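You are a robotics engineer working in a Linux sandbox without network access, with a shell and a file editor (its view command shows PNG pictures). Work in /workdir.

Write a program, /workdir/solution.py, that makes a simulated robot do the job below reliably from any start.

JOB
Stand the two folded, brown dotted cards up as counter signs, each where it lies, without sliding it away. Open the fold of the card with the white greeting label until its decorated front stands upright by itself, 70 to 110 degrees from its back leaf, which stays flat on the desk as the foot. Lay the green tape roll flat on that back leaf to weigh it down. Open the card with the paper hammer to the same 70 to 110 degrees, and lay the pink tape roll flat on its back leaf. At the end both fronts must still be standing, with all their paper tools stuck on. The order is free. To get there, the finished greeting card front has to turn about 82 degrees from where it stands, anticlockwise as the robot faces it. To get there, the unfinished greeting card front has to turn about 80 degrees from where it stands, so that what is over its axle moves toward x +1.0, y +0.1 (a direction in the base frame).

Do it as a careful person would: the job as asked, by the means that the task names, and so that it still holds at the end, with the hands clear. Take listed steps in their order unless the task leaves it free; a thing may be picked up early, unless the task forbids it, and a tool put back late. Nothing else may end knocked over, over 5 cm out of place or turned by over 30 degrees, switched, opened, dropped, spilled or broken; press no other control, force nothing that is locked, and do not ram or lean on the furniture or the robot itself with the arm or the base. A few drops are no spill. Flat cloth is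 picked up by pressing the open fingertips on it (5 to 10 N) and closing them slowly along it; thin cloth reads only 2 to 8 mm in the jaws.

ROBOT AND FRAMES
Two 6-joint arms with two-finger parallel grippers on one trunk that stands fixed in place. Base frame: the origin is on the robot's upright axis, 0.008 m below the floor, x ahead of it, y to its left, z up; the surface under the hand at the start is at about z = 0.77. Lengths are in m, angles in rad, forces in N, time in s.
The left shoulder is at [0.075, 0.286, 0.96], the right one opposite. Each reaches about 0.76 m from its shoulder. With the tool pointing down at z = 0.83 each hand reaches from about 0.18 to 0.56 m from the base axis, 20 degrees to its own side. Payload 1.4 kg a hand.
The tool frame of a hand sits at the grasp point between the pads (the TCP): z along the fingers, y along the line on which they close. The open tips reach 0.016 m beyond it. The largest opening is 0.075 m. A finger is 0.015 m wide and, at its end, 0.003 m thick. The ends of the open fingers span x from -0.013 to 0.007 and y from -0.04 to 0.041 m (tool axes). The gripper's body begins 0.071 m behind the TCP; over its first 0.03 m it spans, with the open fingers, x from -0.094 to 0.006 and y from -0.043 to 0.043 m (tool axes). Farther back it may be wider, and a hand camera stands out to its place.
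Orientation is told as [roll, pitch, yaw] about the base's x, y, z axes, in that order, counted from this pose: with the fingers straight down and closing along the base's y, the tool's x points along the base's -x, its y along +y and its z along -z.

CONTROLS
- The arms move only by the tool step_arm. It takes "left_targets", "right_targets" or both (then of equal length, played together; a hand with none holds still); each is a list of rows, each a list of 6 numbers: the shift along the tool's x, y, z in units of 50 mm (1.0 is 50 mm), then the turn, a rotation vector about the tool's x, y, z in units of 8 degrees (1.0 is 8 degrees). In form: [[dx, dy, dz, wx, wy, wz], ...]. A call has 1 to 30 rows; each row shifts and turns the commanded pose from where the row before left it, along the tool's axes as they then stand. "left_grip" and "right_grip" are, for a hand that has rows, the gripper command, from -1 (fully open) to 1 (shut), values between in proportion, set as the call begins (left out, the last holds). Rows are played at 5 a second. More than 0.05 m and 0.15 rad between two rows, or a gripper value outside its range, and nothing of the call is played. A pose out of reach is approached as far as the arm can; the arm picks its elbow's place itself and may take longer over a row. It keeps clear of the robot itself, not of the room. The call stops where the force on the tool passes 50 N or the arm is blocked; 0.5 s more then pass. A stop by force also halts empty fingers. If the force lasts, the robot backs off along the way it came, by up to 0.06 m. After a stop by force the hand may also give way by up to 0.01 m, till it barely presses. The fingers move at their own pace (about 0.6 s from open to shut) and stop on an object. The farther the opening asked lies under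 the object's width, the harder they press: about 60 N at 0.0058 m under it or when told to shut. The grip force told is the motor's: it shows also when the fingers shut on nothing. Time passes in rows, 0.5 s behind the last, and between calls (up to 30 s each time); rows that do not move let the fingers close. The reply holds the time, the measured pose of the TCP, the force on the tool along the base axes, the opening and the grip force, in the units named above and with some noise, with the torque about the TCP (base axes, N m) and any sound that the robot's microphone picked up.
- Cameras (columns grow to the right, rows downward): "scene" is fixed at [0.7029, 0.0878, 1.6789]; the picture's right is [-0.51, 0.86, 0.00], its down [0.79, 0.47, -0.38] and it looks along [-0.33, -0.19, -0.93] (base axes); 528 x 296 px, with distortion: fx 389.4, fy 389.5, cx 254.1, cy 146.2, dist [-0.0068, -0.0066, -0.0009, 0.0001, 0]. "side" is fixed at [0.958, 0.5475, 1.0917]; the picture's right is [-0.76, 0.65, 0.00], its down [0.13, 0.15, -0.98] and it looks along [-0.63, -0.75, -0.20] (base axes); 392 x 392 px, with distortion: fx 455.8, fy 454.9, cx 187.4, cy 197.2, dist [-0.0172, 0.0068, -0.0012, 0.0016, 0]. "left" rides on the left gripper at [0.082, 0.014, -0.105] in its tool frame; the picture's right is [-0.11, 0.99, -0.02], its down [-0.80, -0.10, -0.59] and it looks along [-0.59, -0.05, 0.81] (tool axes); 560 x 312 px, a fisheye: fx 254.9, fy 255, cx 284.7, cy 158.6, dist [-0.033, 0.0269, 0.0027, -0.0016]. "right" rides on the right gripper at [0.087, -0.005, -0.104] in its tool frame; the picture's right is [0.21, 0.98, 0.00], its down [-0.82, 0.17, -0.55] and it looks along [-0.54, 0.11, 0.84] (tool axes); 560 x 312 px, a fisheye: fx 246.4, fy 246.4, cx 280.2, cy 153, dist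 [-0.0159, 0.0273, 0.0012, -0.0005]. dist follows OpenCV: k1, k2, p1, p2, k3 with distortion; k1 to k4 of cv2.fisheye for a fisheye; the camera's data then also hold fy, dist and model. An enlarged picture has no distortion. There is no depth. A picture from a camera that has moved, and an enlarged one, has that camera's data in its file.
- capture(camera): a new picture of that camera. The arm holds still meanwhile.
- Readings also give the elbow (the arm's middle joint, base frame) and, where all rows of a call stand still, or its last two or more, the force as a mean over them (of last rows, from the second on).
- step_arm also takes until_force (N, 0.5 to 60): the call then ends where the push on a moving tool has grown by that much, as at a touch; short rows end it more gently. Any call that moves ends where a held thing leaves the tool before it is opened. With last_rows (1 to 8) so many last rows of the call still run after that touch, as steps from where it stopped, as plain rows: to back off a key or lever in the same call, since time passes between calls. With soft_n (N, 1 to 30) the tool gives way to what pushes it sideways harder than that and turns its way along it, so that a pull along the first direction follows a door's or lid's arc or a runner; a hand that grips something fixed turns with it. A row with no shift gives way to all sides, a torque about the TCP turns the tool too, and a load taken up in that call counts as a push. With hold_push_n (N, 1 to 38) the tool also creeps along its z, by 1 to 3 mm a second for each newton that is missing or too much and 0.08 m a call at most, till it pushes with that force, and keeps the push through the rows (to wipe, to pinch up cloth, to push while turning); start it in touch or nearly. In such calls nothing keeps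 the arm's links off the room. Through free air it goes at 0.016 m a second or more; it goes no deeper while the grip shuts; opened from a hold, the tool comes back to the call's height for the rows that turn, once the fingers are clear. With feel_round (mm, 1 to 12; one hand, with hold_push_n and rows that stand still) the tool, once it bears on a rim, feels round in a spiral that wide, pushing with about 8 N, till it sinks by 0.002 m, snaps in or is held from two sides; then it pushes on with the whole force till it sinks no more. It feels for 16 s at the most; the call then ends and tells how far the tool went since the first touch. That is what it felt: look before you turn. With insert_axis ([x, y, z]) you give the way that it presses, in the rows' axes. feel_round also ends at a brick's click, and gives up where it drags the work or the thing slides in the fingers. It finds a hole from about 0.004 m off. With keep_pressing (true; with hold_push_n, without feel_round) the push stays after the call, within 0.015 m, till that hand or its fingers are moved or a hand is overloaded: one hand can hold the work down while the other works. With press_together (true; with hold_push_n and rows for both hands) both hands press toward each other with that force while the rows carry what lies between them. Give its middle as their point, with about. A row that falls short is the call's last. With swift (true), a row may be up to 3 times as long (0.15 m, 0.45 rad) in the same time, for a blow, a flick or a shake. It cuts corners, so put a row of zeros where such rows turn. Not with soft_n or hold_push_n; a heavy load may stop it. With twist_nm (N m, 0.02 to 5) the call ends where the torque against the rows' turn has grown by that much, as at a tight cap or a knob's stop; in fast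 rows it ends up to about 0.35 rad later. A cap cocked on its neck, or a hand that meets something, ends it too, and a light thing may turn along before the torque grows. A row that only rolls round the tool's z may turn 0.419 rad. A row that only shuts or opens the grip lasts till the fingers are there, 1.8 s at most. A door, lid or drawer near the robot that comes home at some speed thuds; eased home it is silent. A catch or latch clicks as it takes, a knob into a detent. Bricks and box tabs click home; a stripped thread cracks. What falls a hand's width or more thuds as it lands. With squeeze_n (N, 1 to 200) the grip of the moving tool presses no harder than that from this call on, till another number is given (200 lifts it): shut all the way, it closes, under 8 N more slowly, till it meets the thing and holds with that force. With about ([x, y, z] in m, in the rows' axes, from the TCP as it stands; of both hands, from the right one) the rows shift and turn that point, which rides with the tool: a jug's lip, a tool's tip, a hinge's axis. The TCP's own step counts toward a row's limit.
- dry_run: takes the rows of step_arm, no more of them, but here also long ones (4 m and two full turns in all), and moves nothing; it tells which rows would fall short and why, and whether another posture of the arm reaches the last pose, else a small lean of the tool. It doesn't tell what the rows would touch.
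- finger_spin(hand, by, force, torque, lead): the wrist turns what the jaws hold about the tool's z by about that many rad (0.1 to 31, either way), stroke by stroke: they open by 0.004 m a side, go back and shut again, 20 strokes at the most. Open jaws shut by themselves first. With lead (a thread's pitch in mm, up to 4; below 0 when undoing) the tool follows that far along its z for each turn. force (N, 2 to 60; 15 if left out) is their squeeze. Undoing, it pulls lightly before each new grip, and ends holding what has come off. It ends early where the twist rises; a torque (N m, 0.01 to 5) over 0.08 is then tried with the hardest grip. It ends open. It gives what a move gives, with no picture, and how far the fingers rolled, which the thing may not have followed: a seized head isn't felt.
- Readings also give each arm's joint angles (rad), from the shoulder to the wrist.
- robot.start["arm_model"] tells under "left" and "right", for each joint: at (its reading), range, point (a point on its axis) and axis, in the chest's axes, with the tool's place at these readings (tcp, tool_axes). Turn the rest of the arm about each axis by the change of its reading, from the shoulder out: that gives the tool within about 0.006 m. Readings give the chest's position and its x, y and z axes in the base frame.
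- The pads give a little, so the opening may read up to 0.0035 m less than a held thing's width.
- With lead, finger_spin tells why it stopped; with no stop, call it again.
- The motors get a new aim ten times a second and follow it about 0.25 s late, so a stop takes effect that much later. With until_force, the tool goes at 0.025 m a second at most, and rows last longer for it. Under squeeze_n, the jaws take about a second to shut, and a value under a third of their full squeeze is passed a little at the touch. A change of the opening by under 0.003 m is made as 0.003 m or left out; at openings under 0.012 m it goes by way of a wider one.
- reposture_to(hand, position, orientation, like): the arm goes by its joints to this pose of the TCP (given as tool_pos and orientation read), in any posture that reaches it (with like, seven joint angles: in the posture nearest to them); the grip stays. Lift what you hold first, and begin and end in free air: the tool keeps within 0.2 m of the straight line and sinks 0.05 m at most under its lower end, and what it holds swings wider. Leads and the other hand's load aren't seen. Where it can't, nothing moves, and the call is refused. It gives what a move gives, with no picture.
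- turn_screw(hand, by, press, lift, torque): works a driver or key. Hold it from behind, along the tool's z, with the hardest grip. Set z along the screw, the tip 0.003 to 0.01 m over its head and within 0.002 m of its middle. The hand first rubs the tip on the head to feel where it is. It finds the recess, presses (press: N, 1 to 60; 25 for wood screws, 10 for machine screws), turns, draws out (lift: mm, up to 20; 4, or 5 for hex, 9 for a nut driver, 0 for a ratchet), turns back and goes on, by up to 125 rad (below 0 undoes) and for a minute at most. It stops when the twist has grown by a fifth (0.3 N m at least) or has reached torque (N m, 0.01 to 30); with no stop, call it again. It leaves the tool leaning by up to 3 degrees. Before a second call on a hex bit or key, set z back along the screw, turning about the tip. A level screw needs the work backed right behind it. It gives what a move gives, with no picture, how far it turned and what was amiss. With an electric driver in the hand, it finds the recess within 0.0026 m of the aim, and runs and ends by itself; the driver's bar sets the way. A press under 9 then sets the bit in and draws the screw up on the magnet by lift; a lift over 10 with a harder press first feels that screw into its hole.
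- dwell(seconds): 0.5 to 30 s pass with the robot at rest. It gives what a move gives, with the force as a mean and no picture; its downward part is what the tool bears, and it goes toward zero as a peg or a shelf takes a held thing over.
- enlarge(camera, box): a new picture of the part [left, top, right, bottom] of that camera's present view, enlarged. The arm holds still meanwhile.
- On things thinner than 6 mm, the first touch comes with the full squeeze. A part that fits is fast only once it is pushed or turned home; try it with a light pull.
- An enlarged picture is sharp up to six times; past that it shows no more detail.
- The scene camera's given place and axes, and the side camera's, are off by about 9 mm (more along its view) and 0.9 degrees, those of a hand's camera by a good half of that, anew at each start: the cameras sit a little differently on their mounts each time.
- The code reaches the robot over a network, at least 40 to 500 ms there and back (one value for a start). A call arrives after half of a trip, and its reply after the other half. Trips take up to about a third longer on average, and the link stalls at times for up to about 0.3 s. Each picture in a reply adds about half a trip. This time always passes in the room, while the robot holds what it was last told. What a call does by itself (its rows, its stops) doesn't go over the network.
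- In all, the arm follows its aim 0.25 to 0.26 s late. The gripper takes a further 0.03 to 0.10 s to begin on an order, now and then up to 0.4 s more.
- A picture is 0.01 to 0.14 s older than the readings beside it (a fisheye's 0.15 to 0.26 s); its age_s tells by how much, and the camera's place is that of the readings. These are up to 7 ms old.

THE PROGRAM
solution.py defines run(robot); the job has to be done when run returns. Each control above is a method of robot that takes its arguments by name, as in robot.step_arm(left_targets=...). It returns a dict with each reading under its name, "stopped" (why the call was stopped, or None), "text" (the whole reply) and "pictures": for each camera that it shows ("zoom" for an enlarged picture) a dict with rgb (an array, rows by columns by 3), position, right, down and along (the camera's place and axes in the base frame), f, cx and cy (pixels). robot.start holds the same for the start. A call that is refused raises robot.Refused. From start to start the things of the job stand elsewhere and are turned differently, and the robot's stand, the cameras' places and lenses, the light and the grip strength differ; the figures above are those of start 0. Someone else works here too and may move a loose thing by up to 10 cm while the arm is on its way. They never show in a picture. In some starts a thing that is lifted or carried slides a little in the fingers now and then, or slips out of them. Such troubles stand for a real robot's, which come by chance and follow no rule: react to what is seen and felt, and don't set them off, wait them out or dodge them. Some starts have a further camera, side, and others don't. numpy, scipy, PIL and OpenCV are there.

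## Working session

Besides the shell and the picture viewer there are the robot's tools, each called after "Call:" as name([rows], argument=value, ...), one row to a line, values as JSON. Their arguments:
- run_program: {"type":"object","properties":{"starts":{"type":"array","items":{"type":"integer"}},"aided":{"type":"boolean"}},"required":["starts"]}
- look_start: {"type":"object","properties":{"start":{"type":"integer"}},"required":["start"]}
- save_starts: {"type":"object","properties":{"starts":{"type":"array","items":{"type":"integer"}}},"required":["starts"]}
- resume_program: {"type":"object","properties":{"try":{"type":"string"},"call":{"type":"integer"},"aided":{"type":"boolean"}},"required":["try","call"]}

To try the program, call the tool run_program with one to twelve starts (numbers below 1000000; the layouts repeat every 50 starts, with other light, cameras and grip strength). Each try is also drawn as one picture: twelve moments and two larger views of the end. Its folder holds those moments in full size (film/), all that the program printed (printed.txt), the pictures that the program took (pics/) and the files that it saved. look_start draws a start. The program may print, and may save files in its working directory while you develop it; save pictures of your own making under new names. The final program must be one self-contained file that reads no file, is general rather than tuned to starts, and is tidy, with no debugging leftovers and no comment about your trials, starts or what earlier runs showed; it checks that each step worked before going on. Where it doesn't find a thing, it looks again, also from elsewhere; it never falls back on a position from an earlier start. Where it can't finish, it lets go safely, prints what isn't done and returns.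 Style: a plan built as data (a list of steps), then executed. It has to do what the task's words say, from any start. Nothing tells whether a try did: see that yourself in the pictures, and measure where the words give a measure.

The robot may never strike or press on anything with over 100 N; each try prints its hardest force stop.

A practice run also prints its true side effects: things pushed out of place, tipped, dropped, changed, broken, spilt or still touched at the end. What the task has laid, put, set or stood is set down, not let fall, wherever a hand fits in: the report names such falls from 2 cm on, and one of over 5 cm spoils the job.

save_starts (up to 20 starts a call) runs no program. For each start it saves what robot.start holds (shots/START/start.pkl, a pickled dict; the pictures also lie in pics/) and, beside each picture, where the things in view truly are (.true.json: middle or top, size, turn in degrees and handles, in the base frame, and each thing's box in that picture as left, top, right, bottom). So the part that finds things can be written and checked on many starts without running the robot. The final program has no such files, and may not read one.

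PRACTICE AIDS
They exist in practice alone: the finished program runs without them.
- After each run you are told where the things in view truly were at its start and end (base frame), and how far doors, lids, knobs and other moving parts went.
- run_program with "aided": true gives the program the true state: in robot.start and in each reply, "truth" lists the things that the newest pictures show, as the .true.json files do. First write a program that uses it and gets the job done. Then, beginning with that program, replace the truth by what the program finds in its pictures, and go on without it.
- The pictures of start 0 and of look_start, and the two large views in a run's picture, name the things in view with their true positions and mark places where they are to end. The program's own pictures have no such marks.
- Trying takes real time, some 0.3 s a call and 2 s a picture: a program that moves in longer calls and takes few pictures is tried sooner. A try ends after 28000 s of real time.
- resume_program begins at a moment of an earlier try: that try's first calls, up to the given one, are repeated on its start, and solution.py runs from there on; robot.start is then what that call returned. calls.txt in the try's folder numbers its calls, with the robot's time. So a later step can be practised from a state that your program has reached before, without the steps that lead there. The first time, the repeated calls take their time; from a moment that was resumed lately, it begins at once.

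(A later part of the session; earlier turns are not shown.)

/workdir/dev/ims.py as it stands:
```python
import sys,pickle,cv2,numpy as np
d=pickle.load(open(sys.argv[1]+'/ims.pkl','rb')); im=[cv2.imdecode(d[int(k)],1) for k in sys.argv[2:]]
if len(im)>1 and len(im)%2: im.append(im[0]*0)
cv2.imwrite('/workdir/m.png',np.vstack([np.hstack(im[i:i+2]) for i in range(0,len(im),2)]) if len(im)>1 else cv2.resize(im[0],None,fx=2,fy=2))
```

```bash
cd /workdir; cat > dev/brief.sh <<'E'
# brief view of dbg.txt: plans, mishaps, failed or odd looks
for d in "$@"; do echo "== $d"; grep -E "choose (hook|spread|plan_transfer)|!!|False|\['[^]]*,[^]]*\]|tips|bring" $d/dbg.txt | cut -c1-230; tail -6 $d/dbg.txt | cut -c1-200; done
E
sh dev/brief.sh runs/007_*; sed -n '/hook/,$p' runs/007_start4/dbg.txt | sed -n '42,125p' | cut -c1-170
```

```text
== runs/007_start1
  tips True [ 2.2  6.  -2.8] -> [ 2.5  4.7 -0.9] off [ 0.  -0.5  0.8  2.6 -1.4  3.4]
  choose hook right [0.0, 0.0, 64.0, -90.0] gap 15.9 leeway 0.43 elbow 1.67
  choose spread right [0.0, 0.0, 53.0, -90.0, 0.015] gap 11.1 leeway 0.69 elbow 1.51
  choose hook right [0.0, -20.0, 64.0, -90.0] gap 14.3 leeway 0.43 elbow 1.51
  choose spread right [0.0, -15.0, 53.0, 90.0, 0.03] gap 7.8 leeway 0.71 elbow 1.19
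  choose spread right [0.0, -15.0, 53.0, 90.0, 0.0] gap 16.6 leeway 0.69 elbow 0.96
  choose plan_transfer right [49.0, 0.0, 0.057, -15.0] gap 22.5 leeway 0.67 elbow 0.71
  choose plan_transfer right [40.0, 0.0, 0.057, 0.0] gap 20.3 leeway 0.98 elbow 1.41
  choose spread right [0.05, 0.0, 53.0, -90.0, 0.0] gap 24.1 leeway 0.68 elbow 1.11
  #158 see label card True ['1.00/87/1'] xy [707.4  42.3] yaw 47.7 open 93.0 size [150.9 106. ] | true [723.  34. 756.] yaw 47.4 open 92.6 desk 759.9
  #160 see label card True ['1.00/87/1'] xy [707.8  42.6] yaw 47.6 open 92.9 size [151. 106.] | true [723.  34. 756.] yaw 47.4 open 92.6 desk 759.9
  #160 see green roll True ['0.97/36/0'] [666.3  -3.6  22.2  15. ] | true [681. -12. 763.] tilt 0 desk 759.9
  #162 see hammer card True ['1.00/82/0'] xy [ 634.1 -219.5] yaw -31.4 open 92.9 size [149.  106.2] | true [ 648. -224.  756.] yaw -31.5 open 93.1 desk 759.9
  #162 see pink roll True ['0.92/36/1'] [ 585.7 -192.7   22.1   14.9] | true [ 600. -197.  763.] tilt 0 desk 759.9
#162 park cpu 14
== runs/007_start10
  tips True [ 5.5 -1.  -6.6] -> [ 5.2  0.1 -5.3] off [ 0.  -0.4  0.   1.2  1.9 -0.3]
  #22 see green roll False [] [ 0.  0. 22. 15.] desk 772.3
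  choose hook right [0.0, 0.0, 64.0, -90.0] gap 15.7 leeway 0.44 elbow 1.93
  choose spread right [0.0, 0.0, 53.0, -90.0, 0.015] gap 12.5 leeway 0.77 elbow 1.76
  choose hook right [0.0, -20.0, 64.0, 90.0] gap 10.9 leeway 0.66 elbow 1.37
  choose spread right [0.0, -15.0, 53.0, 90.0, 0.015] gap 10.1 leeway 0.84 elbow 1.05
  choose plan_transfer right [45.0, 0.0, 0.057, -15.0] gap 16.4 leeway 0.83 elbow 0.86
  #90 see green roll True ['x36', 'x36', 'x36', '1.00/36/2'] [316.8 189.9  22.   14.8] | true [318. 192. 776.] tilt 0 desk 770.2
!! a thing is not where it was
  choose plan_transfer right [45.0, 0.0, 0.057, -15.0] gap 16.3 leeway 0.83 elbow 0.86
  choose plan_transfer right [40.0, 0.0, 0.057, 0.0] gap 21.9 leeway 1.15 elbow 1.35
  choose plan_transfer right [45.0, 0.0, 0.057, 0.0] gap 30.6 leeway 1.19 elbow 1.49
  choose plan_transfer right [49.0, 0.0, 0.057, 0.0] gap 24.3 leeway 1.21 elbow 1.58
  choose plan_transfer right [32.0, 0.0, 0.067, 0.0] gap 15.8 leeway 1.08 elbow 1.16
  choose plan_transfer left [49.0, 0.0, 0.067, -30.0] gap 19.0 leeway 0.62 elbow 0.65
  tips True [ 4.   1.1 -1.2] -> [ 7.6  1.1 -6.4] off [0.1 0.3 0.1 3.3 1.2 0.2]
  #156 see green roll False ['0.50/36/1', '0.53/36/0'] [566.   87.5  22.1  15. ] | true [574.  86. 777.] tilt 0 desk 771.8
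  #156 see label card True ['0.95/100/1'] xy [571.8 145.7] yaw 82.4 open 80.6 size [151.1 106.2] | true [578. 143. 769.] yaw 82.5 open 80.5 desk 771.8
  #156 see green roll False ['0.50/36/1', '0.53/36/0'] [566.   87.5  22.1  15. ] | true [574.  86. 777.] tilt 0 desk 771.8
  #158 see green roll True ['1.00/36/3'] [564.3  87.3  22.1  15. ] | true [574.  86. 777.] tilt 0 desk 771.5
  #160 see hammer card True ['1.00/101/23'] xy [ 664.6 -107.1] yaw 4.3 open 81.5 size [148.6 106.1] | true [ 667. -107.  769.] yaw 4.6 open 81.6 desk 771.8
  #160 see pink roll True ['1.00/36/2'] [ 597.  -111.5   21.9   15.4] | true [ 600. -112.  777.] tilt 0 desk 771.6
#160 park cpu 15
== runs/007_start16
  tips True [-1.   0.5 -1.5] -> [-4.1  1.3  4.9] off [ 0.  -0.1  1.9 -7.4 -1.2 -3.2]
  choose hook right [0.0, 0.0, 64.0, 90.0] gap 15.8 leeway 0.31 elbow 1.82
  choose spread right [0.0, 0.0, 53.0, -90.0, 0.015] gap 13.3 leeway 0.78 elbow 1.47
  choose spread right [0.0, 0.0, 53.0, -90.0, 0.0] gap 19.4 leeway 0.78 elbow 1.36
  choose hook right [0.0, -10.0, 64.0, 90.0] gap 14.0 leeway 0.54 elbow 0.58
  choose spread right [0.025, -15.0, 57.0, 90.0, 0.015] gap 9.0 leeway 0.71 elbow 0.89
  choose plan_transfer right [49.0, 0.0, 0.057, -15.0] gap 23.0 leeway 0.48 elbow 0.51
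  #103 see green roll True ['x36', 'x36', 'x36', '1.00/36/3'] [404.2  34.9  21.9  15. ] | true [392.  36. 762.] tilt 0 desk 750.8
!! a thing is not where it was
  choose plan_transfer right [49.0, 0.0, 0.057, -15.0] gap 23.0 leeway 0.48 elbow 0.51
  choose plan_transfer right [40.0, 0.0, 0.057, 0.0] gap 39.5 leeway 0.93 elbow 0.98
  choose spread right [0.05, -15.0, 53.0, 90.0, 0.0] gap 18.3 leeway 0.79 elbow 1.01
  #167 see label card True ['1.00/68/0'] xy [612.6 143.9] yaw 81.5 open 92.0 size [150.4 105.4] | true [599. 143. 755.] yaw 81.4 open 91.9 desk 752.4
  #169 see label card True ['1.00/69/2'] xy [610.8 143.3] yaw 81.4 open 92.1 size [150.3 105.4] | true [599. 143. 755.] yaw 81.4 open 91.9 desk 752.4
  #169 see green roll True ['1.00/36/1'] [613.5  84.4  21.8  15.1] | true [602.  84. 763.] tilt 0 desk 752.5
  #171 see hammer card True ['1.00/72/23'] xy [ 701.1 -106.2] yaw 4.5 open 94.4 size [147.7 105.5] | true [ 692. -109.  755.] yaw 4.0 open 94.3 desk 753.2
  #171 see pink roll True ['0.94/36/11'] [ 655.8 -113.5   21.7   14.9] | true [ 645. -115.  763.] tilt 0 desk 753.5
#171 park cpu 14
== runs/007_start4
  tips True [ -1.   -2.  -11.5] -> [-1.5 -2.  -6.2] off [ 0.  -0.2  0.6 -2.6  0.2 -4.6]
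  choose hook right [0.0, 0.0, 64.0, -90.0] gap 15.8 leeway 0.53 elbow 1.87
  choose spread right [0.0, 0.0, 53.0, -90.0, 0.015] gap 13.3 leeway 0.76 elbow 1.71
  choose spread right [0.0, 0.0, 53.0, -90.0, 0.0] gap 24.6 leeway 0.75 elbow 1.64
  choose hook right [0.0, 0.0, 64.0, -90.0] gap 14.3 leeway 0.28 elbow 1.69
  choose spread right [0.0, 0.0, 53.0, 90.0, 0.015] gap 12.3 leeway 0.83 elbow 1.09
  choose spread right [0.0, -15.0, 53.0, -90.0, 0.0] gap 24.6 leeway 0.46 elbow 1.32
  choose plan_transfer right [45.0, 0.0, 0.057, -15.0] gap 29.9 leeway 0.64 elbow 0.68
  #133 see label card True ['0.69/87/10', '1.00/88/0'] xy [724.6 -25.7] yaw 45.6 open 84.0 size [150.2 105.3] | true [714. -23. 761.] yaw 45.4 open 83.9 desk 761.0
  choose plan_transfer right [40.0, 0.0, 0.057, 0.0] gap 40.7 leeway 1.04 elbow 1.54
  #159 see label card True ['1.00/96/1'] xy [724.8 -25.2] yaw 45.5 open 84.1 size [150.  105.2] | true [714. -23. 761.] yaw 45.4 open 83.9 desk 760.4
  #161 see label card True ['1.00/92/0'] xy [725.1 -25.4] yaw 45.5 open 84.2 size [150.  105.2] | true [714. -23. 761.] yaw 45.4 open 83.9 desk 760.4
  #161 see green roll True ['0.97/36/0'] [689.  -68.2  22.   14.9] | true [677. -66. 768.] tilt 0 desk 760.4
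  #163 see hammer card True ['1.00/94/4'] xy [ 632.5 -295.8] yaw -33.3 open 93.2 size [147.8 105.1] | true [ 622. -293.  761.] yaw -33.2 open 93.1 desk 760.5
  #163 see pink roll True ['0.94/36/1'] [ 589.  -269.1   22.    14.8] | true [ 579. -266.  768.] tilt 0 desk 760.4
#163 park cpu 12
#69 hook cpu 7
  choose hook right [0.0, 0.0, 64.0, -90.0] gap 14.3 leeway 0.28 elbow 1.69
    #71 line err [ 1.1 -1.4  2.1] tip h 11.1 w 74.7 Fz 3.0 [696. -38.] 7.8/0
  #72 see label card True ['0.98/84/1'] xy [707.  -41.9] yaw 45.0 open 8.1 size [150.4 105.2] | true [696. -38. 761.] yaw 45.0 open 7.8 desk 759.1
    #73 line err [-0.2 -1.5 -0.3] tip h 4.6 w 74.7 Fz 2.5 [696. -38.] 7.8/0
  #74 see label card True ['0.99/81/0'] xy [707.  -41.6] yaw 45.0 open 8.0 size [150.5 105.3] | true [696. -38. 761.] yaw 45.0 open 7.8 desk 759.1
    #75 line err [0.4 0.5 1.1] tip h 6.0 w 74.7 Fz 2.1 [696. -38.] 7.8/0
  #76 see label card True ['0.99/77/0'] xy [707.  -41.5] yaw 45.0 open 8.1 size [150.5 105.3] | true [696. -38. 761.] yaw 45.0 open 7.8 desk 759.2
    #77 line err [-0.   0.1  0.8] tip h 5.8 w 74.7 Fz 2.4 [697. -37.] 8.4/0
    #78 line err [-0.9  0.9 -2.8] tip h 50.5 w 74.7 Fz -3.1 [699. -36.] 35.1/0
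    #79 line err [-0.1 -1.3 -0.3] tip h 53.0 w 74.7 Fz -2.6 [699. -36.] 36.5/0
  #81 see label card True ['1.00/97/2'] xy [711.3 -43.8] yaw 44.6 open 36.9 size [150.3 105.2] | true [699. -36. 761.] yaw 44.6 open 36.5 desk 759.4
#81 spread cpu 8
  choose spread right [0.0, 0.0, 53.0, 90.0, 0.015] gap 12.3 leeway 0.83 elbow 1.09
    #84 line err [-0.2  0.9  2.3] tip h 9.3 w 0.0 Fz 2.1 [699. -36.] 36.5/0
  #85 see label card True ['1.00/70/8'] xy [710.6 -39. ] yaw 44.7 open 36.7 size [150.9 105.7] | true [699. -36. 761.] yaw 44.6 open 36.5 desk 759.7
    #86 line err [ 0.3 -1.6 -0.3] tip h 5.8 w 0.0 Fz 2.1 [699. -36.] 36.5/0
    #87 line err [2.7 0.9 4.9] tip h -1.0 w 0.0 Fz 3.2 [700. -36.] 35.8/0
    #88 line err [ 3.7 -0.2  5.7] tip h -0.2 w 15.0 Fz 3.4 [700. -36.] 37.1/0
    #89 line err [4.1 0.1 5.9] tip h -0.1 w 29.9 Fz 1.9 [701. -35.] 44.5/0
    #90 line err [4.1 0.3 5.9] tip h -0.0 w 44.9 Fz 2.4 [703. -33.] 51.1/0
    #91 line err [3.9 0.8 5.8] tip h -0.2 w 59.8 Fz 1.6 [704. -32.] 63.5/0
    #92 line err [3.3 0.9 5.9] tip h -0.3 w 75.0 Fz 2.6 [705. -29.] 72.8/0
    #93 line err [-0.3  0.6 -3.7] tip h 8.3 w 75.0 Fz -2.5 [704. -29.] 74.3/0
    #94 line err [ 0.  -1.1 -0.2] tip h 19.8 w 75.0 Fz -1.8 [704. -29.] 74.3/0
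  #96 see label card True ['1.00/98/3'] xy [716.6 -33.9] yaw 45.6 open 74.5 size [150.7 105.7] | true [704. -29. 761.] yaw 45.8 open 74.3 desk 760.1
#96 spread cpu 9
  choose spread right [0.0, -15.0, 53.0, -90.0, 0.0] gap 24.6 leeway 0.46 elbow 1.32
    #99 line err [1.  0.6 0.1] tip h 7.1 w 0.0 Fz 1.7 [704. -29.] 74.3/0
  #100 see label card True ['1.00/69/5'] xy [714.4 -31.4] yaw 45.8 open 74.5 size [150.3 105.4] | true [704. -29. 761.] yaw 45.8 open 74.3 desk 760.5
    #101 line err [-0.2  0.5  1.2] tip h 7.2 w 0.0 Fz 2.0 [704. -29.] 74.3/0
    #102 line err [2.7 2.3 4.4] tip h -1.5 w 0.0 Fz 2.9 [705. -28.] 73.3/0
    #103 line err [3.9 1.9 5.2] tip h -0.7 w 15.0 Fz 1.8 [706. -28.] 72.4/0
    #104 line err [3.6 1.9 5.3] tip h -0.7 w 29.9 Fz 2.3 [706. -29.] 72.0/0
    #105 line err [3.9 1.5 5.3] tip h -0.8 w 44.9 Fz 1.5 [710. -27.] 71.4/0
    #106 line err [3.1 2.3 5.5] tip h -0.6 w 59.8 Fz 2.5 [712. -24.] 83.9/0
    #107 line err [3.6 2.  5.6] tip h -0.6 w 74.7 Fz 2.0 [714. -24.] 89.1/0
    #108 line err [-2.2 -0.5 -9.2] tip h 3.1 w 74.7 Fz -2.6 [713. -24.] 88.8/0
    #109 line err [-0.3 -0.1  3.1] tip h 23.2 w 74.7 Fz -2.5 
  #111 see label card True ['1.00/95/4'] xy [723.9 -27. ] yaw 45.1 open 89.2 size [150.3 105.4] | true [713. -24. 761.] yaw 45.0 open 88.8 desk 761.0
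  #113 see label card True ['1.00/95/2'] xy [725.  -28.9] yaw 45.0 open 89.2 size [150.3 105.4] | true [713. -24. 761.] yaw 45.0 open 88.8 desk 761.0
  #115 see green roll True ['1.00/36/0'] [456.5 154.9  22.2  14.7] | true [443. 159. 768.] tilt 0 desk 761.0
#115 weigh cpu 10
  choose plan_transfer right [45.0, 0.0, 0.057, -15.0] gap 29.9 leeway 0.64 elbow 0.68
  choose pick_azimuth right [48.927] gap 27.8 leeway 1.07 elbow 1.32
  choose carry_route right [0.0] gap 48.8 leeway 1.06 elbow 1.21
#115 pick cpu 10
  #117 see green roll True ['1.00/36/2'] [457.6 152.5  22.1  14.8] | true [443. 159. 768.] tilt 0 desk 761.0
    #118 line err [-1.6 -2.5 -3.4] tip h 18.6 w 74.7 Fz 2.3 
  #119 see green roll True ['1.00/36/1'] [457.5 152.   22.   15. ] | true [443. 159. 768.] tilt 0 desk 761.0
    #120 line err [-0.5 -1.  -0.1] tip h 1.9 w 74.7 Fz 1.3 
  #121 see green roll True ['0.97/36/0'] [457.6 152.4  22.   15. ] | true [443. 159. 768.] tilt 0 desk 761.0
  choose carry_route right [0.0] gap 48.9 leeway 1.06 elbow 1.21
    #124 line err [-0.3 -0.5 -2.7] tip h 27.4 w 43.0 Fz -2.1 
    #125 line err [-0.5  1.   1.2] tip h 31.3 w 43.0 Fz 0.2 [713. -24.] 88.8/0
  #126 see label card True ['1.00/72/0'] xy [724.6 -30. ] yaw 44.8 open 89.3 size [150.2 105.3] | true [713. -24. 761.] yaw 45.0 open 88.8 desk 761.0
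    #127 line err [-0.5  2.4  0.3] tip h 12.4 w 43.0 Fz 1.0 [713. -24.] 88.8/0
#127 set_down cpu 10
    #128 line err [1.2 1.6 1.4] tip h 0.6 w 42.8 Fz 0.8 [714. -23.] 85.4/0
    #130 line err [ 0.1  2.3 -1.5] tip h 28.6 w 61.9 Fz -2.5 [714. -23.] 83.9/0
    #131 line err [ 0.1 -2.4  0.4] tip h 30.5 w 61.9 Fz -2.4 [714. -23.] 83.9/0
  #133 see label card True ['0.69/87/10', '1.00/88/0'] xy [724.6 -25.7] yaw 45.6 open 84.0 size [150.2 105.3] | true [714. -23. 761.] yaw 45.4 open 83.9 desk 761.0
  #133 see green roll True ['1.00/36/0'] [688.5 -68.7  22.   14.9] | true [677. -66. 768.] tilt 0 desk 761.0
  #135 see hammer card True ['1.00/91/1'] xy [ 631.6 -298.2] yaw -33.4 open 93.9 size [148.2 105.3] | true [ 622. -293.  761.] yaw -33.2 open 93.6 desk 761.0
  #137 see pink roll True ['1.00/36/2'] [375.8 -93.8  22.   14.7] | true [364. -89. 768.] tilt 0 desk 760.9
#137 weigh cpu 11
  choose plan_transfer right [40.0, 0.0, 0.057, 0.0] gap 40.7 leeway 1.04 elbow 1.54
  choose pick_azimuth right [33.146] gap 40.8 leeway 0.61 elbow 2.40
  choose carry_route right [0.0] gap 63.2 leeway 0.63 elbow 1.73
#137 pick cpu 11
  #139 see pink roll True ['1.00/36/1'] [376.3 -94.6  22.   14.7] | true [364. -89. 768.] tilt 0 desk 760.8
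    #140 line err [-1.3 -1.4 -0.4] tip h 21.6 w 74.7 Fz 1.0 
  #141 see pink roll True ['1.00/36/0'] [376.1 -94.5  22.   14.8] | true [364. -89. 768.] tilt 0 desk 760.8
    #142 line err [-0.4 -0.2  0.7] tip h 2.7 w 74.7 Fz 1.9 
  #143 see pink roll True ['1.00/36/1'] [375.8 -94.   22.   14.9] | true [364. -89. 768.] tilt 0 desk 760.5
  choose carry_route right [0.0] gap 63.3 leeway 0.63 elbow 1.72
    #146 line err [2.6 1.7 3.3] tip h 33.5 w 40.3 Fz -2.3 
    #147 line err [-0.2  1.  -0.6] tip h 29.5 w 40.3 Fz 0.5 [ 622. -293.] 93.6/0
  #148 see hammer card True ['0.99/68/0'] xy [ 632.2 -298.6] yaw -33.4 open 93.8 size [148.1 105.3] | true [ 622. -293.  761.] yaw -33.2 open 93.6 desk 760.5
    #149 line err [-1.4 -1.   0.3] tip h 12.3 w 40.3 Fz 1.3 [ 622. -293.] 93.6/0
#149 set_down cpu 11
    #150 line err [ 0.5 -1.   1.6] tip h 0.8 w 40.3 Fz 2.2 [ 622. -293.] 93.4/0
    #152 line err [ 2.  -0.7 -0.5] tip h 29.5 w 62.3 Fz -2.0 [ 622. -293.] 93.1/0
    #153 line err [-1.2  1.9  0.3] tip h 30.4 w 62.3 Fz -1.6 [ 622. -293.] 93.1/0
```

View /workdir/runs/007_start4/film.png

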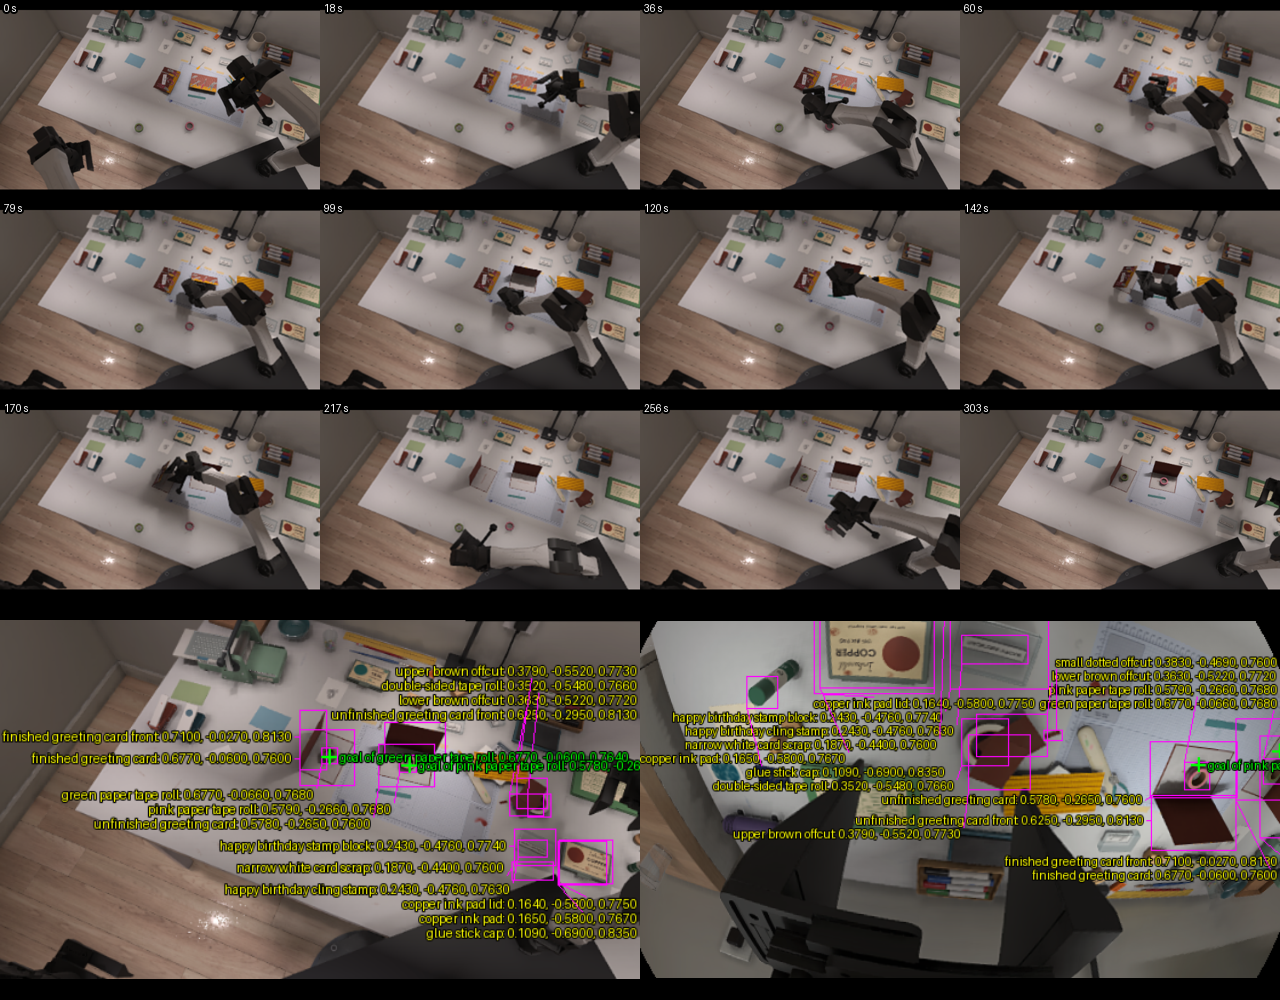

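```bash
cd /workdir; cat > dev/drift.py <<'E'
import sys,re,numpy as np
# per action: sequence of (shift along inward, along fold, opening)
for d in sys.argv[1:]:
    print('==',d); cur=None; P={}; Y={}; line=''; P0={}; Y0={}; A={}
    for l in open(d+'/dbg.txt'):
        m=re.search(r'see (label|hammer) card.*true \[\s*(\S+)\s+(\S+)\s+\S+\s*\] yaw (\S+) open (\S+)',l)
        if m:
            cur=m[1]; P[cur]=np.array([float(m[2]),float(m[3])]); Y[cur]=float(m[4]); A[cur]=float(m[5])
        m=re.match(r'#(\d+) (hook|spread|set_down|weigh|park)',l)
        if m:
            if line: print(line)
            line=''
            if m[2] in('hook','spread','set_down'):
                P0.setdefault(cur,P[cur]); Y0.setdefault(cur,Y[cur])
                line='%s %s #%s %.0f:'%(cur[0],m[2],m[1],A[cur]); ref=P[cur].copy(); y=np.radians(Y[cur]); last=None
        if line:
            for m in re.finditer(r'\[\s*(\S+)\s+(\S+)\s*\] (\S+)/(\S+)',l if 'line' in l else ''):
                p=np.array([float(m[1]),float(m[2])])-ref
                if np.linalg.norm(p)<80:
                    s=' (%.0f,%.0f|%.0f%s)'%(p@[np.cos(y),np.sin(y)]+0.001,p@[-np.sin(y),np.cos(y)]+0.001,float(m[3]),'' if m[4] in('0','None') else ' T'+m[4])
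                    if s!=last: line+=s
                    last=s
    for k in P0: print('  total',k,'%.0f mm %.1f deg open %.1f'%(np.linalg.norm(P[k]-P0[k]),Y[k]-Y0[k],A[k]))
E
python3 dev/drift.py runs/006_* runs/007_*
```

```text
== runs/006_start3
h hook #27 10: (0,0|10) (-1,0|38)
h spread #39 38: (0,0|38) (1,-0|38) (1,-0|45) (3,-1|56) (3,-1|68) (4,-1|78) (4,0|78)
h spread #53 78: (0,0|78) (0,0|77) (0,0|76) (1,-0|87) (1,-0|93) (1,-1|93)
l hook #69 8: (0,0|8) (5,-2|34) (5,-2|35)
l spread #82 35: (0,0|35) (-1,0|38) (-2,2|46) (1,2|52) (1,3|66) (1,4|77) (2,4|78)
l spread #96 78: (0,0|78) (0,1|78) (-1,2|77) (-1,1|75) (0,3|73) (0,3|88) (0,4|88)
l spread #123 88: (0,0|88) (-2,1|86) (-4,1|85) (-3,2|82) (-2,2|86) (-1,2|86)
l set_down #155 86: (2,-2|86)
h set_down #177 93: (0,1|93)
  total hammer 4 mm 0.0 deg open 93.0
  total label 10 mm 2.3 deg open 85.5
== runs/007_start1
h hook #27 10: (0,0|10) (-1,1|36)
h spread #39 36: (0,0|36) (0,0|38) (-1,1|46) (-1,0|58) (-1,2|71) (-1,2|82) (-1,2|81)
l hook #55 8: (0,0|8) (4,-2|7) (7,-2|34)
l spread #67 34: (0,0|34) (0,0|33) (0,0|40) (0,0|48) (0,0|61) (0,0|74) (0,0|73)
l spread #82 73: (0,0|73) (0,0|85) (0,0|93)
l set_down #112 93: (0,0|93)
h set_down #134 81: (0,0|81) (-0,-1|80)
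h spread #142 80: (0,0|80) (1,1|77) (0,1|73) (-1,1|69) (0,1|72) (0,1|83) (0,1|93)
  total hammer 3 mm -1.3 deg open 93.1
  total label 7 mm 0.0 deg open 92.6
== runs/007_start10
h hook #29 10: (0,0|10) (-1,0|36) (-1,0|37)
h spread #41 37: (0,0|37) (1,1|38) (1,1|47) (1,1|61) (1,1|73) (1,1|83) (1,1|82)
l hook #57 8: (0,0|8) (0,0|9) (0,0|36) (0,0|38)
l spread #70 38: (0,0|38) (0,0|37) (0,-1|39) (0,-1|46) (-1,-1|60) (0,-1|71) (-1,-1|80) (0,0|81)
l set_down #108 81: (0,-1|80)
h set_down #144 82: (-0,-1|82)
  total hammer 0 mm 0.0 deg open 81.6
  total label 1 mm 0.5 deg open 80.5
== runs/007_start16
h hook #27 10: (0,0|10) (0,1|37) (0,1|38)
h spread #39 38: (0,0|38) (0,0|39) (0,0|46) (-0,-1|59) (1,-0|75) (1,-0|80)
h spread #54 80: (0,0|80) (0,0|79) (0,0|78) (0,0|91) (0,0|95)
l hook #70 8: (0,0|8) (0,0|35) (0,0|37)
l spread #83 37: (0,0|37) (1,-1|36) (0,-1|38) (0,-1|46) (0,-1|64) (-1,-1|73) (-1,-1|82) (-3,4|81)
l set_down #121 81: (3,-3|80) (3,-1|79)
h set_down #143 95: (2,-0|94)
l spread #153 79: (0,0|79) (2,-2|78) (2,-2|76) (2,-2|74) (1,-2|74) (1,-2|86) (1,-2|93) (1,-1|92)
  total hammer 3 mm 0.0 deg open 94.3
  total label 3 mm -0.6 deg open 91.9
== runs/007_start4
h hook #27 10: (0,0|10) (0,0|12) (1,1|37)
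h spread #39 37: (0,0|37) (0,0|38) (0,0|46) (3,1|56) (3,1|68) (4,-0|78)
h spread #53 78: (0,0|78) (0,0|76) (0,0|75) (0,0|73) (0,0|84) (1,1|93) (1,1|94)
l hook #69 8: (0,0|8) (1,0|8) (4,-1|35) (4,-1|36)
l spread #81 36: (0,0|36) (1,-1|36) (1,-1|37) (2,-1|44) (5,-1|51) (6,-1|64) (9,1|73) (8,1|74)
l spread #96 74: (0,0|74) (1,-0|73) (2,-1|72) (1,-1|72) (6,-3|71) (9,-2|84) (11,-4|89) (10,-3|89)
l set_down #127 89: (1,0|85) (1,0|84)
h set_down #149 94: (0,0|93)
  total hammer 5 mm -0.5 deg open 93.1
  total label 23 mm 0.4 deg open 83.9
```

```bash
cd /workdir; grep -A12 "^#55 hook" runs/007_start1/dbg.txt | cut -c1-170;  grep -A16 "^#83 spread" runs/007_start16/dbg.txt | cut -c1-170; sed -n '/left/,$p' runs/007_start10/dbg.txt | cut -c1-170; python3 dev/ims.py runs/007_start10 22 156 142 137
```

```text
#55 hook cpu 7
  choose hook right [0.0, -20.0, 64.0, -90.0] gap 14.3 leeway 0.43 elbow 1.51
    #57 line err [ 0.7 -1.   0.3] tip h 9.4 w 74.6 Fz 2.5 [717.  30.] 7.8/0
  #58 see label card True ['0.99/92/4'] xy [704.   37.5] yaw 47.4 open 8.1 size [151.  106.3] | true [717.  30. 756.] yaw 47.4 open 7.8 desk 758.1
    #59 line err [-0.1  0.3  0.6] tip h 5.7 w 74.6 Fz 2.6 [717.  30.] 7.8/0
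  #60 see label card True ['0.99/92/0'] xy [703.6  37.3] yaw 47.3 open 8.1 size [151.  106.3] | true [717.  30. 756.] yaw 47.4 open 7.8 desk 758.4
    #61 line err [ 0.6 -0.6 -1. ] tip h 4.1 w 74.6 Fz 1.7 [717.  30.] 7.8/0
  #62 see label card True ['0.99/84/0'] xy [703.9  37.4] yaw 47.3 open 8.1 size [151.  106.3] | true [717.  30. 756.] yaw 47.4 open 7.8 desk 758.4
    #63 line err [-0.5 -1.   0.4] tip h 5.5 w 74.6 Fz 1.4 [721.  32.] 7.3/0
    #64 line err [-0.6  1.2 -2.6] tip h 51.7 w 74.6 Fz -2.5 [723.  34.] 33.5/0
    #65 line err [-2.1 -0.1 -1.3] tip h 52.9 w 74.6 Fz -2.8 [723.  34.] 33.6/0
  #67 see label card True ['0.98/98/7'] xy [713.4  40. ] yaw 47.6 open 33.8 size [151.1 106.4] | true [723.  34. 756.] yaw 47.8 open 33.6 desk 759.2
#67 spread cpu 8
#83 spread cpu 8
  choose spread right [0.025, -15.0, 57.0, 90.0, 0.015] gap 9.0 leeway 0.71 elbow 0.89
    #85 line err [0.1 0.4 2.6] tip h 9.6 w 0.0 Fz 2.4 [601. 141.] 36.8/0
  #86 see label card True ['0.90/69/8'] xy [613.5 145.7] yaw 81.9 open 36.7 size [151.  106.6] | true [601. 141. 755.] yaw 81.4 open 36.8 desk 748.9
    #87 line err [ 0.  -0.2  0.7] tip h 6.6 w 0.0 Fz 2.2 [601. 141.] 36.8/0
    #88 line err [3.3 2.1 7.4] tip h 1.4 w 0.0 Fz 2.4 [602. 142.] 35.9/0
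    #89 line err [3.4 2.3 8.4] tip h 2.5 w 14.9 Fz 2.7 [602. 141.] 38.2/0
    #90 line err [3.9 1.4 8.4] tip h 2.5 w 29.8 Fz 2.1 [602. 141.] 45.5/0
    #91 line err [4.6 1.6 8.8] tip h 2.7 w 45.0 Fz 3.3 [602. 141.] 63.9/0
    #92 line err [4.7 2.  9.1] tip h 3.0 w 59.8 Fz 2.6 [602. 140.] 72.8/0
    #93 line err [4.1 1.3 9.4] tip h 3.2 w 74.7 Fz 2.9 [602. 140.] 82.3/0
    #94 line err [-1.2 -0.6 -4.4] tip h 7.7 w 74.7 Fz -2.3 [597. 139.] 81.1/0
    #95 line err [2.3 0.4 0.5] tip h 20.5 w 74.7 Fz -1.4 [597. 139.] 81.1/0
  #97 see label card True ['1.00/71/1'] xy [612.9 142.6] yaw 81.6 open 80.4 size [151.  106.5] | true [597. 139. 755.] yaw 81.4 open 81.1 desk 748.4
  #99 see label card True ['1.00/70/3'] xy [615.  140.9] yaw 81.4 open 80.6 size [151.  106.4] | true [597. 139. 755.] yaw 81.4 open 81.1 desk 748.2
  #101 see green roll True ['1.00/36/5'] [452.6 -20.8  22.   14.8] | true [437. -19. 762.] tilt 0 desk 750.0
#101 weigh cpu 10
  choose plan_transfer left [49.0, 0.0, 0.067, -30.0] gap 19.0 leeway 0.62 elbow 0.65
  choose pick_azimuth left [-125.536] gap 4.1 leeway 0.72 elbow 2.03
  choose carry_route left [0.0] gap 23.9 leeway 0.72 elbow 1.19
#118 park cpu 11
#119 calibrate cpu 11
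  #122 see hammer card True ['1.00/104/2'] xy [ 665.1 -113.6] yaw 3.8 open 81.9 size [148.  105.6] | true [ 667. -106.  769.] yaw 4.6 open 82.0 desk 769.5
  #124 see label card True ['0.94/106/1'] xy [576.  139.1] yaw 81.9 open 80.3 size [150.4 105.7] | true [578. 143. 769.] yaw 82.5 open 80.5 desk 768.9
  #126 see hammer card True ['1.00/99/2'] xy [ 664.6 -109.5] yaw 3.7 open 81.9 size [147.9 105.5] | true [ 667. -106.  769.] yaw 4.6 open 82.0 desk 768.9
  #128 see label card True ['0.94/106/4'] xy [573.4 143.6] yaw 82.1 open 80.7 size [150.4 105.7] | true [578. 143. 769.] yaw 82.5 open 80.5 desk 768.6
  #130 see hammer card True ['1.00/92/1'] xy [ 661.8 -107.7] yaw 4.4 open 82.0 size [148.  105.5] | true [ 667. -106.  769.] yaw 4.6 open 82.0 desk 768.4
  #132 see label card True ['0.93/102/2'] xy [573.2 142.1] yaw 82.2 open 80.6 size [150.5 105.7] | true [578. 143. 769.] yaw 82.5 open 80.5 desk 767.8
  tips True [ 4.   1.1 -1.2] -> [ 7.6  1.1 -6.4] off [0.1 0.3 0.1 3.3 1.2 0.2]
#132 pick cpu 13
  #134 see pink roll True ['1.00/36/5'] [215.5 -56.4  21.7  15.1] desk 770.6
    #135 line err [-1.2  0.8 -1. ] tip h 20.8 w 74.9 Fz 2.2 
  #136 see pink roll True ['0.92/36/1'] [215.5 -56.4  21.7  15.2] desk 770.6
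    #137 line err [-3.2  2.8 -1.3] tip h -0.1 w 74.9 Fz 2.4 
  #138 see pink roll True ['0.92/36/0'] [215.4 -56.5  21.8  15.2] desk 770.5
  choose carry_route left [0.0] gap 17.1 leeway 0.69 elbow 1.28
    #141 line err [ 1.5 -1.9  2.3] tip h 32.3 w 42.5 Fz -3.5 
    #142 line err [2.4 0.6 1. ] tip h 31.1 w 42.5 Fz 0.8 [ 667. -106.] 82.0/0
  #143 see hammer card True ['1.00/86/2'] xy [ 659.2 -105.2] yaw 4.6 open 82.0 size [148.4 105.8] | true [ 667. -106.  769.] yaw 4.6 open 82.0 desk 770.6
    #144 line err [0.6 0.7 1.9] tip h 14.0 w 41.7 Fz 1.9 [ 667. -106.] 82.0/0
#144 set_down cpu 13
    #145 line err [ 0.7 -1.9  3. ] tip h 2.2 w 41.7 Fz 3.4 [ 667. -107.] 81.7/0
    #147 line err [ 1.2 -0.3 -0.1] tip h 30.1 w 61.6 Fz -1.2 [ 667. -107.] 81.6/0
    #148 line err [-1.9 -1.5 -3.4] tip h 26.6 w 61.6 Fz -1.8 [ 667. -107.] 81.6/0
  #150 see hammer card True ['1.00/101/38'] xy [ 664.7 -105.3] yaw 4.4 open 81.7 size [148.5 106. ] | true [ 667. -107.  769.] yaw 4.6 open 81.6 desk 772.6
  #150 see pink roll True ['0.97/36/1'] [ 596.9 -110.2   21.8   15.2] | true [ 600. -112.  777.] tilt 0 desk 772.3
  #152 see hammer card True ['1.00/104/17'] xy [ 659.6 -104.4] yaw 4.6 open 81.4 size [148.5 105.9] | true [ 667. -107.  769.] yaw 4.6 open 81.6 desk 772.0
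  #154 see label card True ['0.94/101/3'] xy [571.2 145.6] yaw 82.4 open 80.7 size [151.1 106.2] | true [578. 143. 769.] yaw 82.5 open 80.5 desk 771.9
  #156 see label card True ['0.95/100/1'] xy [571.8 145.7] yaw 82.4 open 80.6 size [151.1 106.2] | true [578. 143. 769.] yaw 82.5 open 80.5 desk 771.8
  #156 see green roll False ['0.50/36/1', '0.53/36/0'] [566.   87.5  22.1  15. ] | true [574.  86. 777.] tilt 0 desk 771.8
  #158 see green roll True ['1.00/36/3'] [564.3  87.3  22.1  15. ] | true [574.  86. 777.] tilt 0 desk 771.5
  #160 see hammer card True ['1.00/101/23'] xy [ 664.6 -107.1] yaw 4.3 open 81.5 size [148.6 106.1] | true [ 667. -107.  769.] yaw 4.6 open 81.6 desk 771.8
  #160 see pink roll True ['1.00/36/2'] [ 597.  -111.5   21.9   15.4] | true [ 600. -112.  777.] tilt 0 desk 771.6
#160 park cpu 15Traceback (most recent call last):
  File "/workdir/dev/ims.py", line 2, in <module>
    d=pickle.load(open(sys.argv[1]+'/ims.pkl','rb')); im=[cv2.imdecode(d[int(k)],1) for k in sys.argv[2:]]
                                                                       ~^^^^^^^^
KeyError: 142
```

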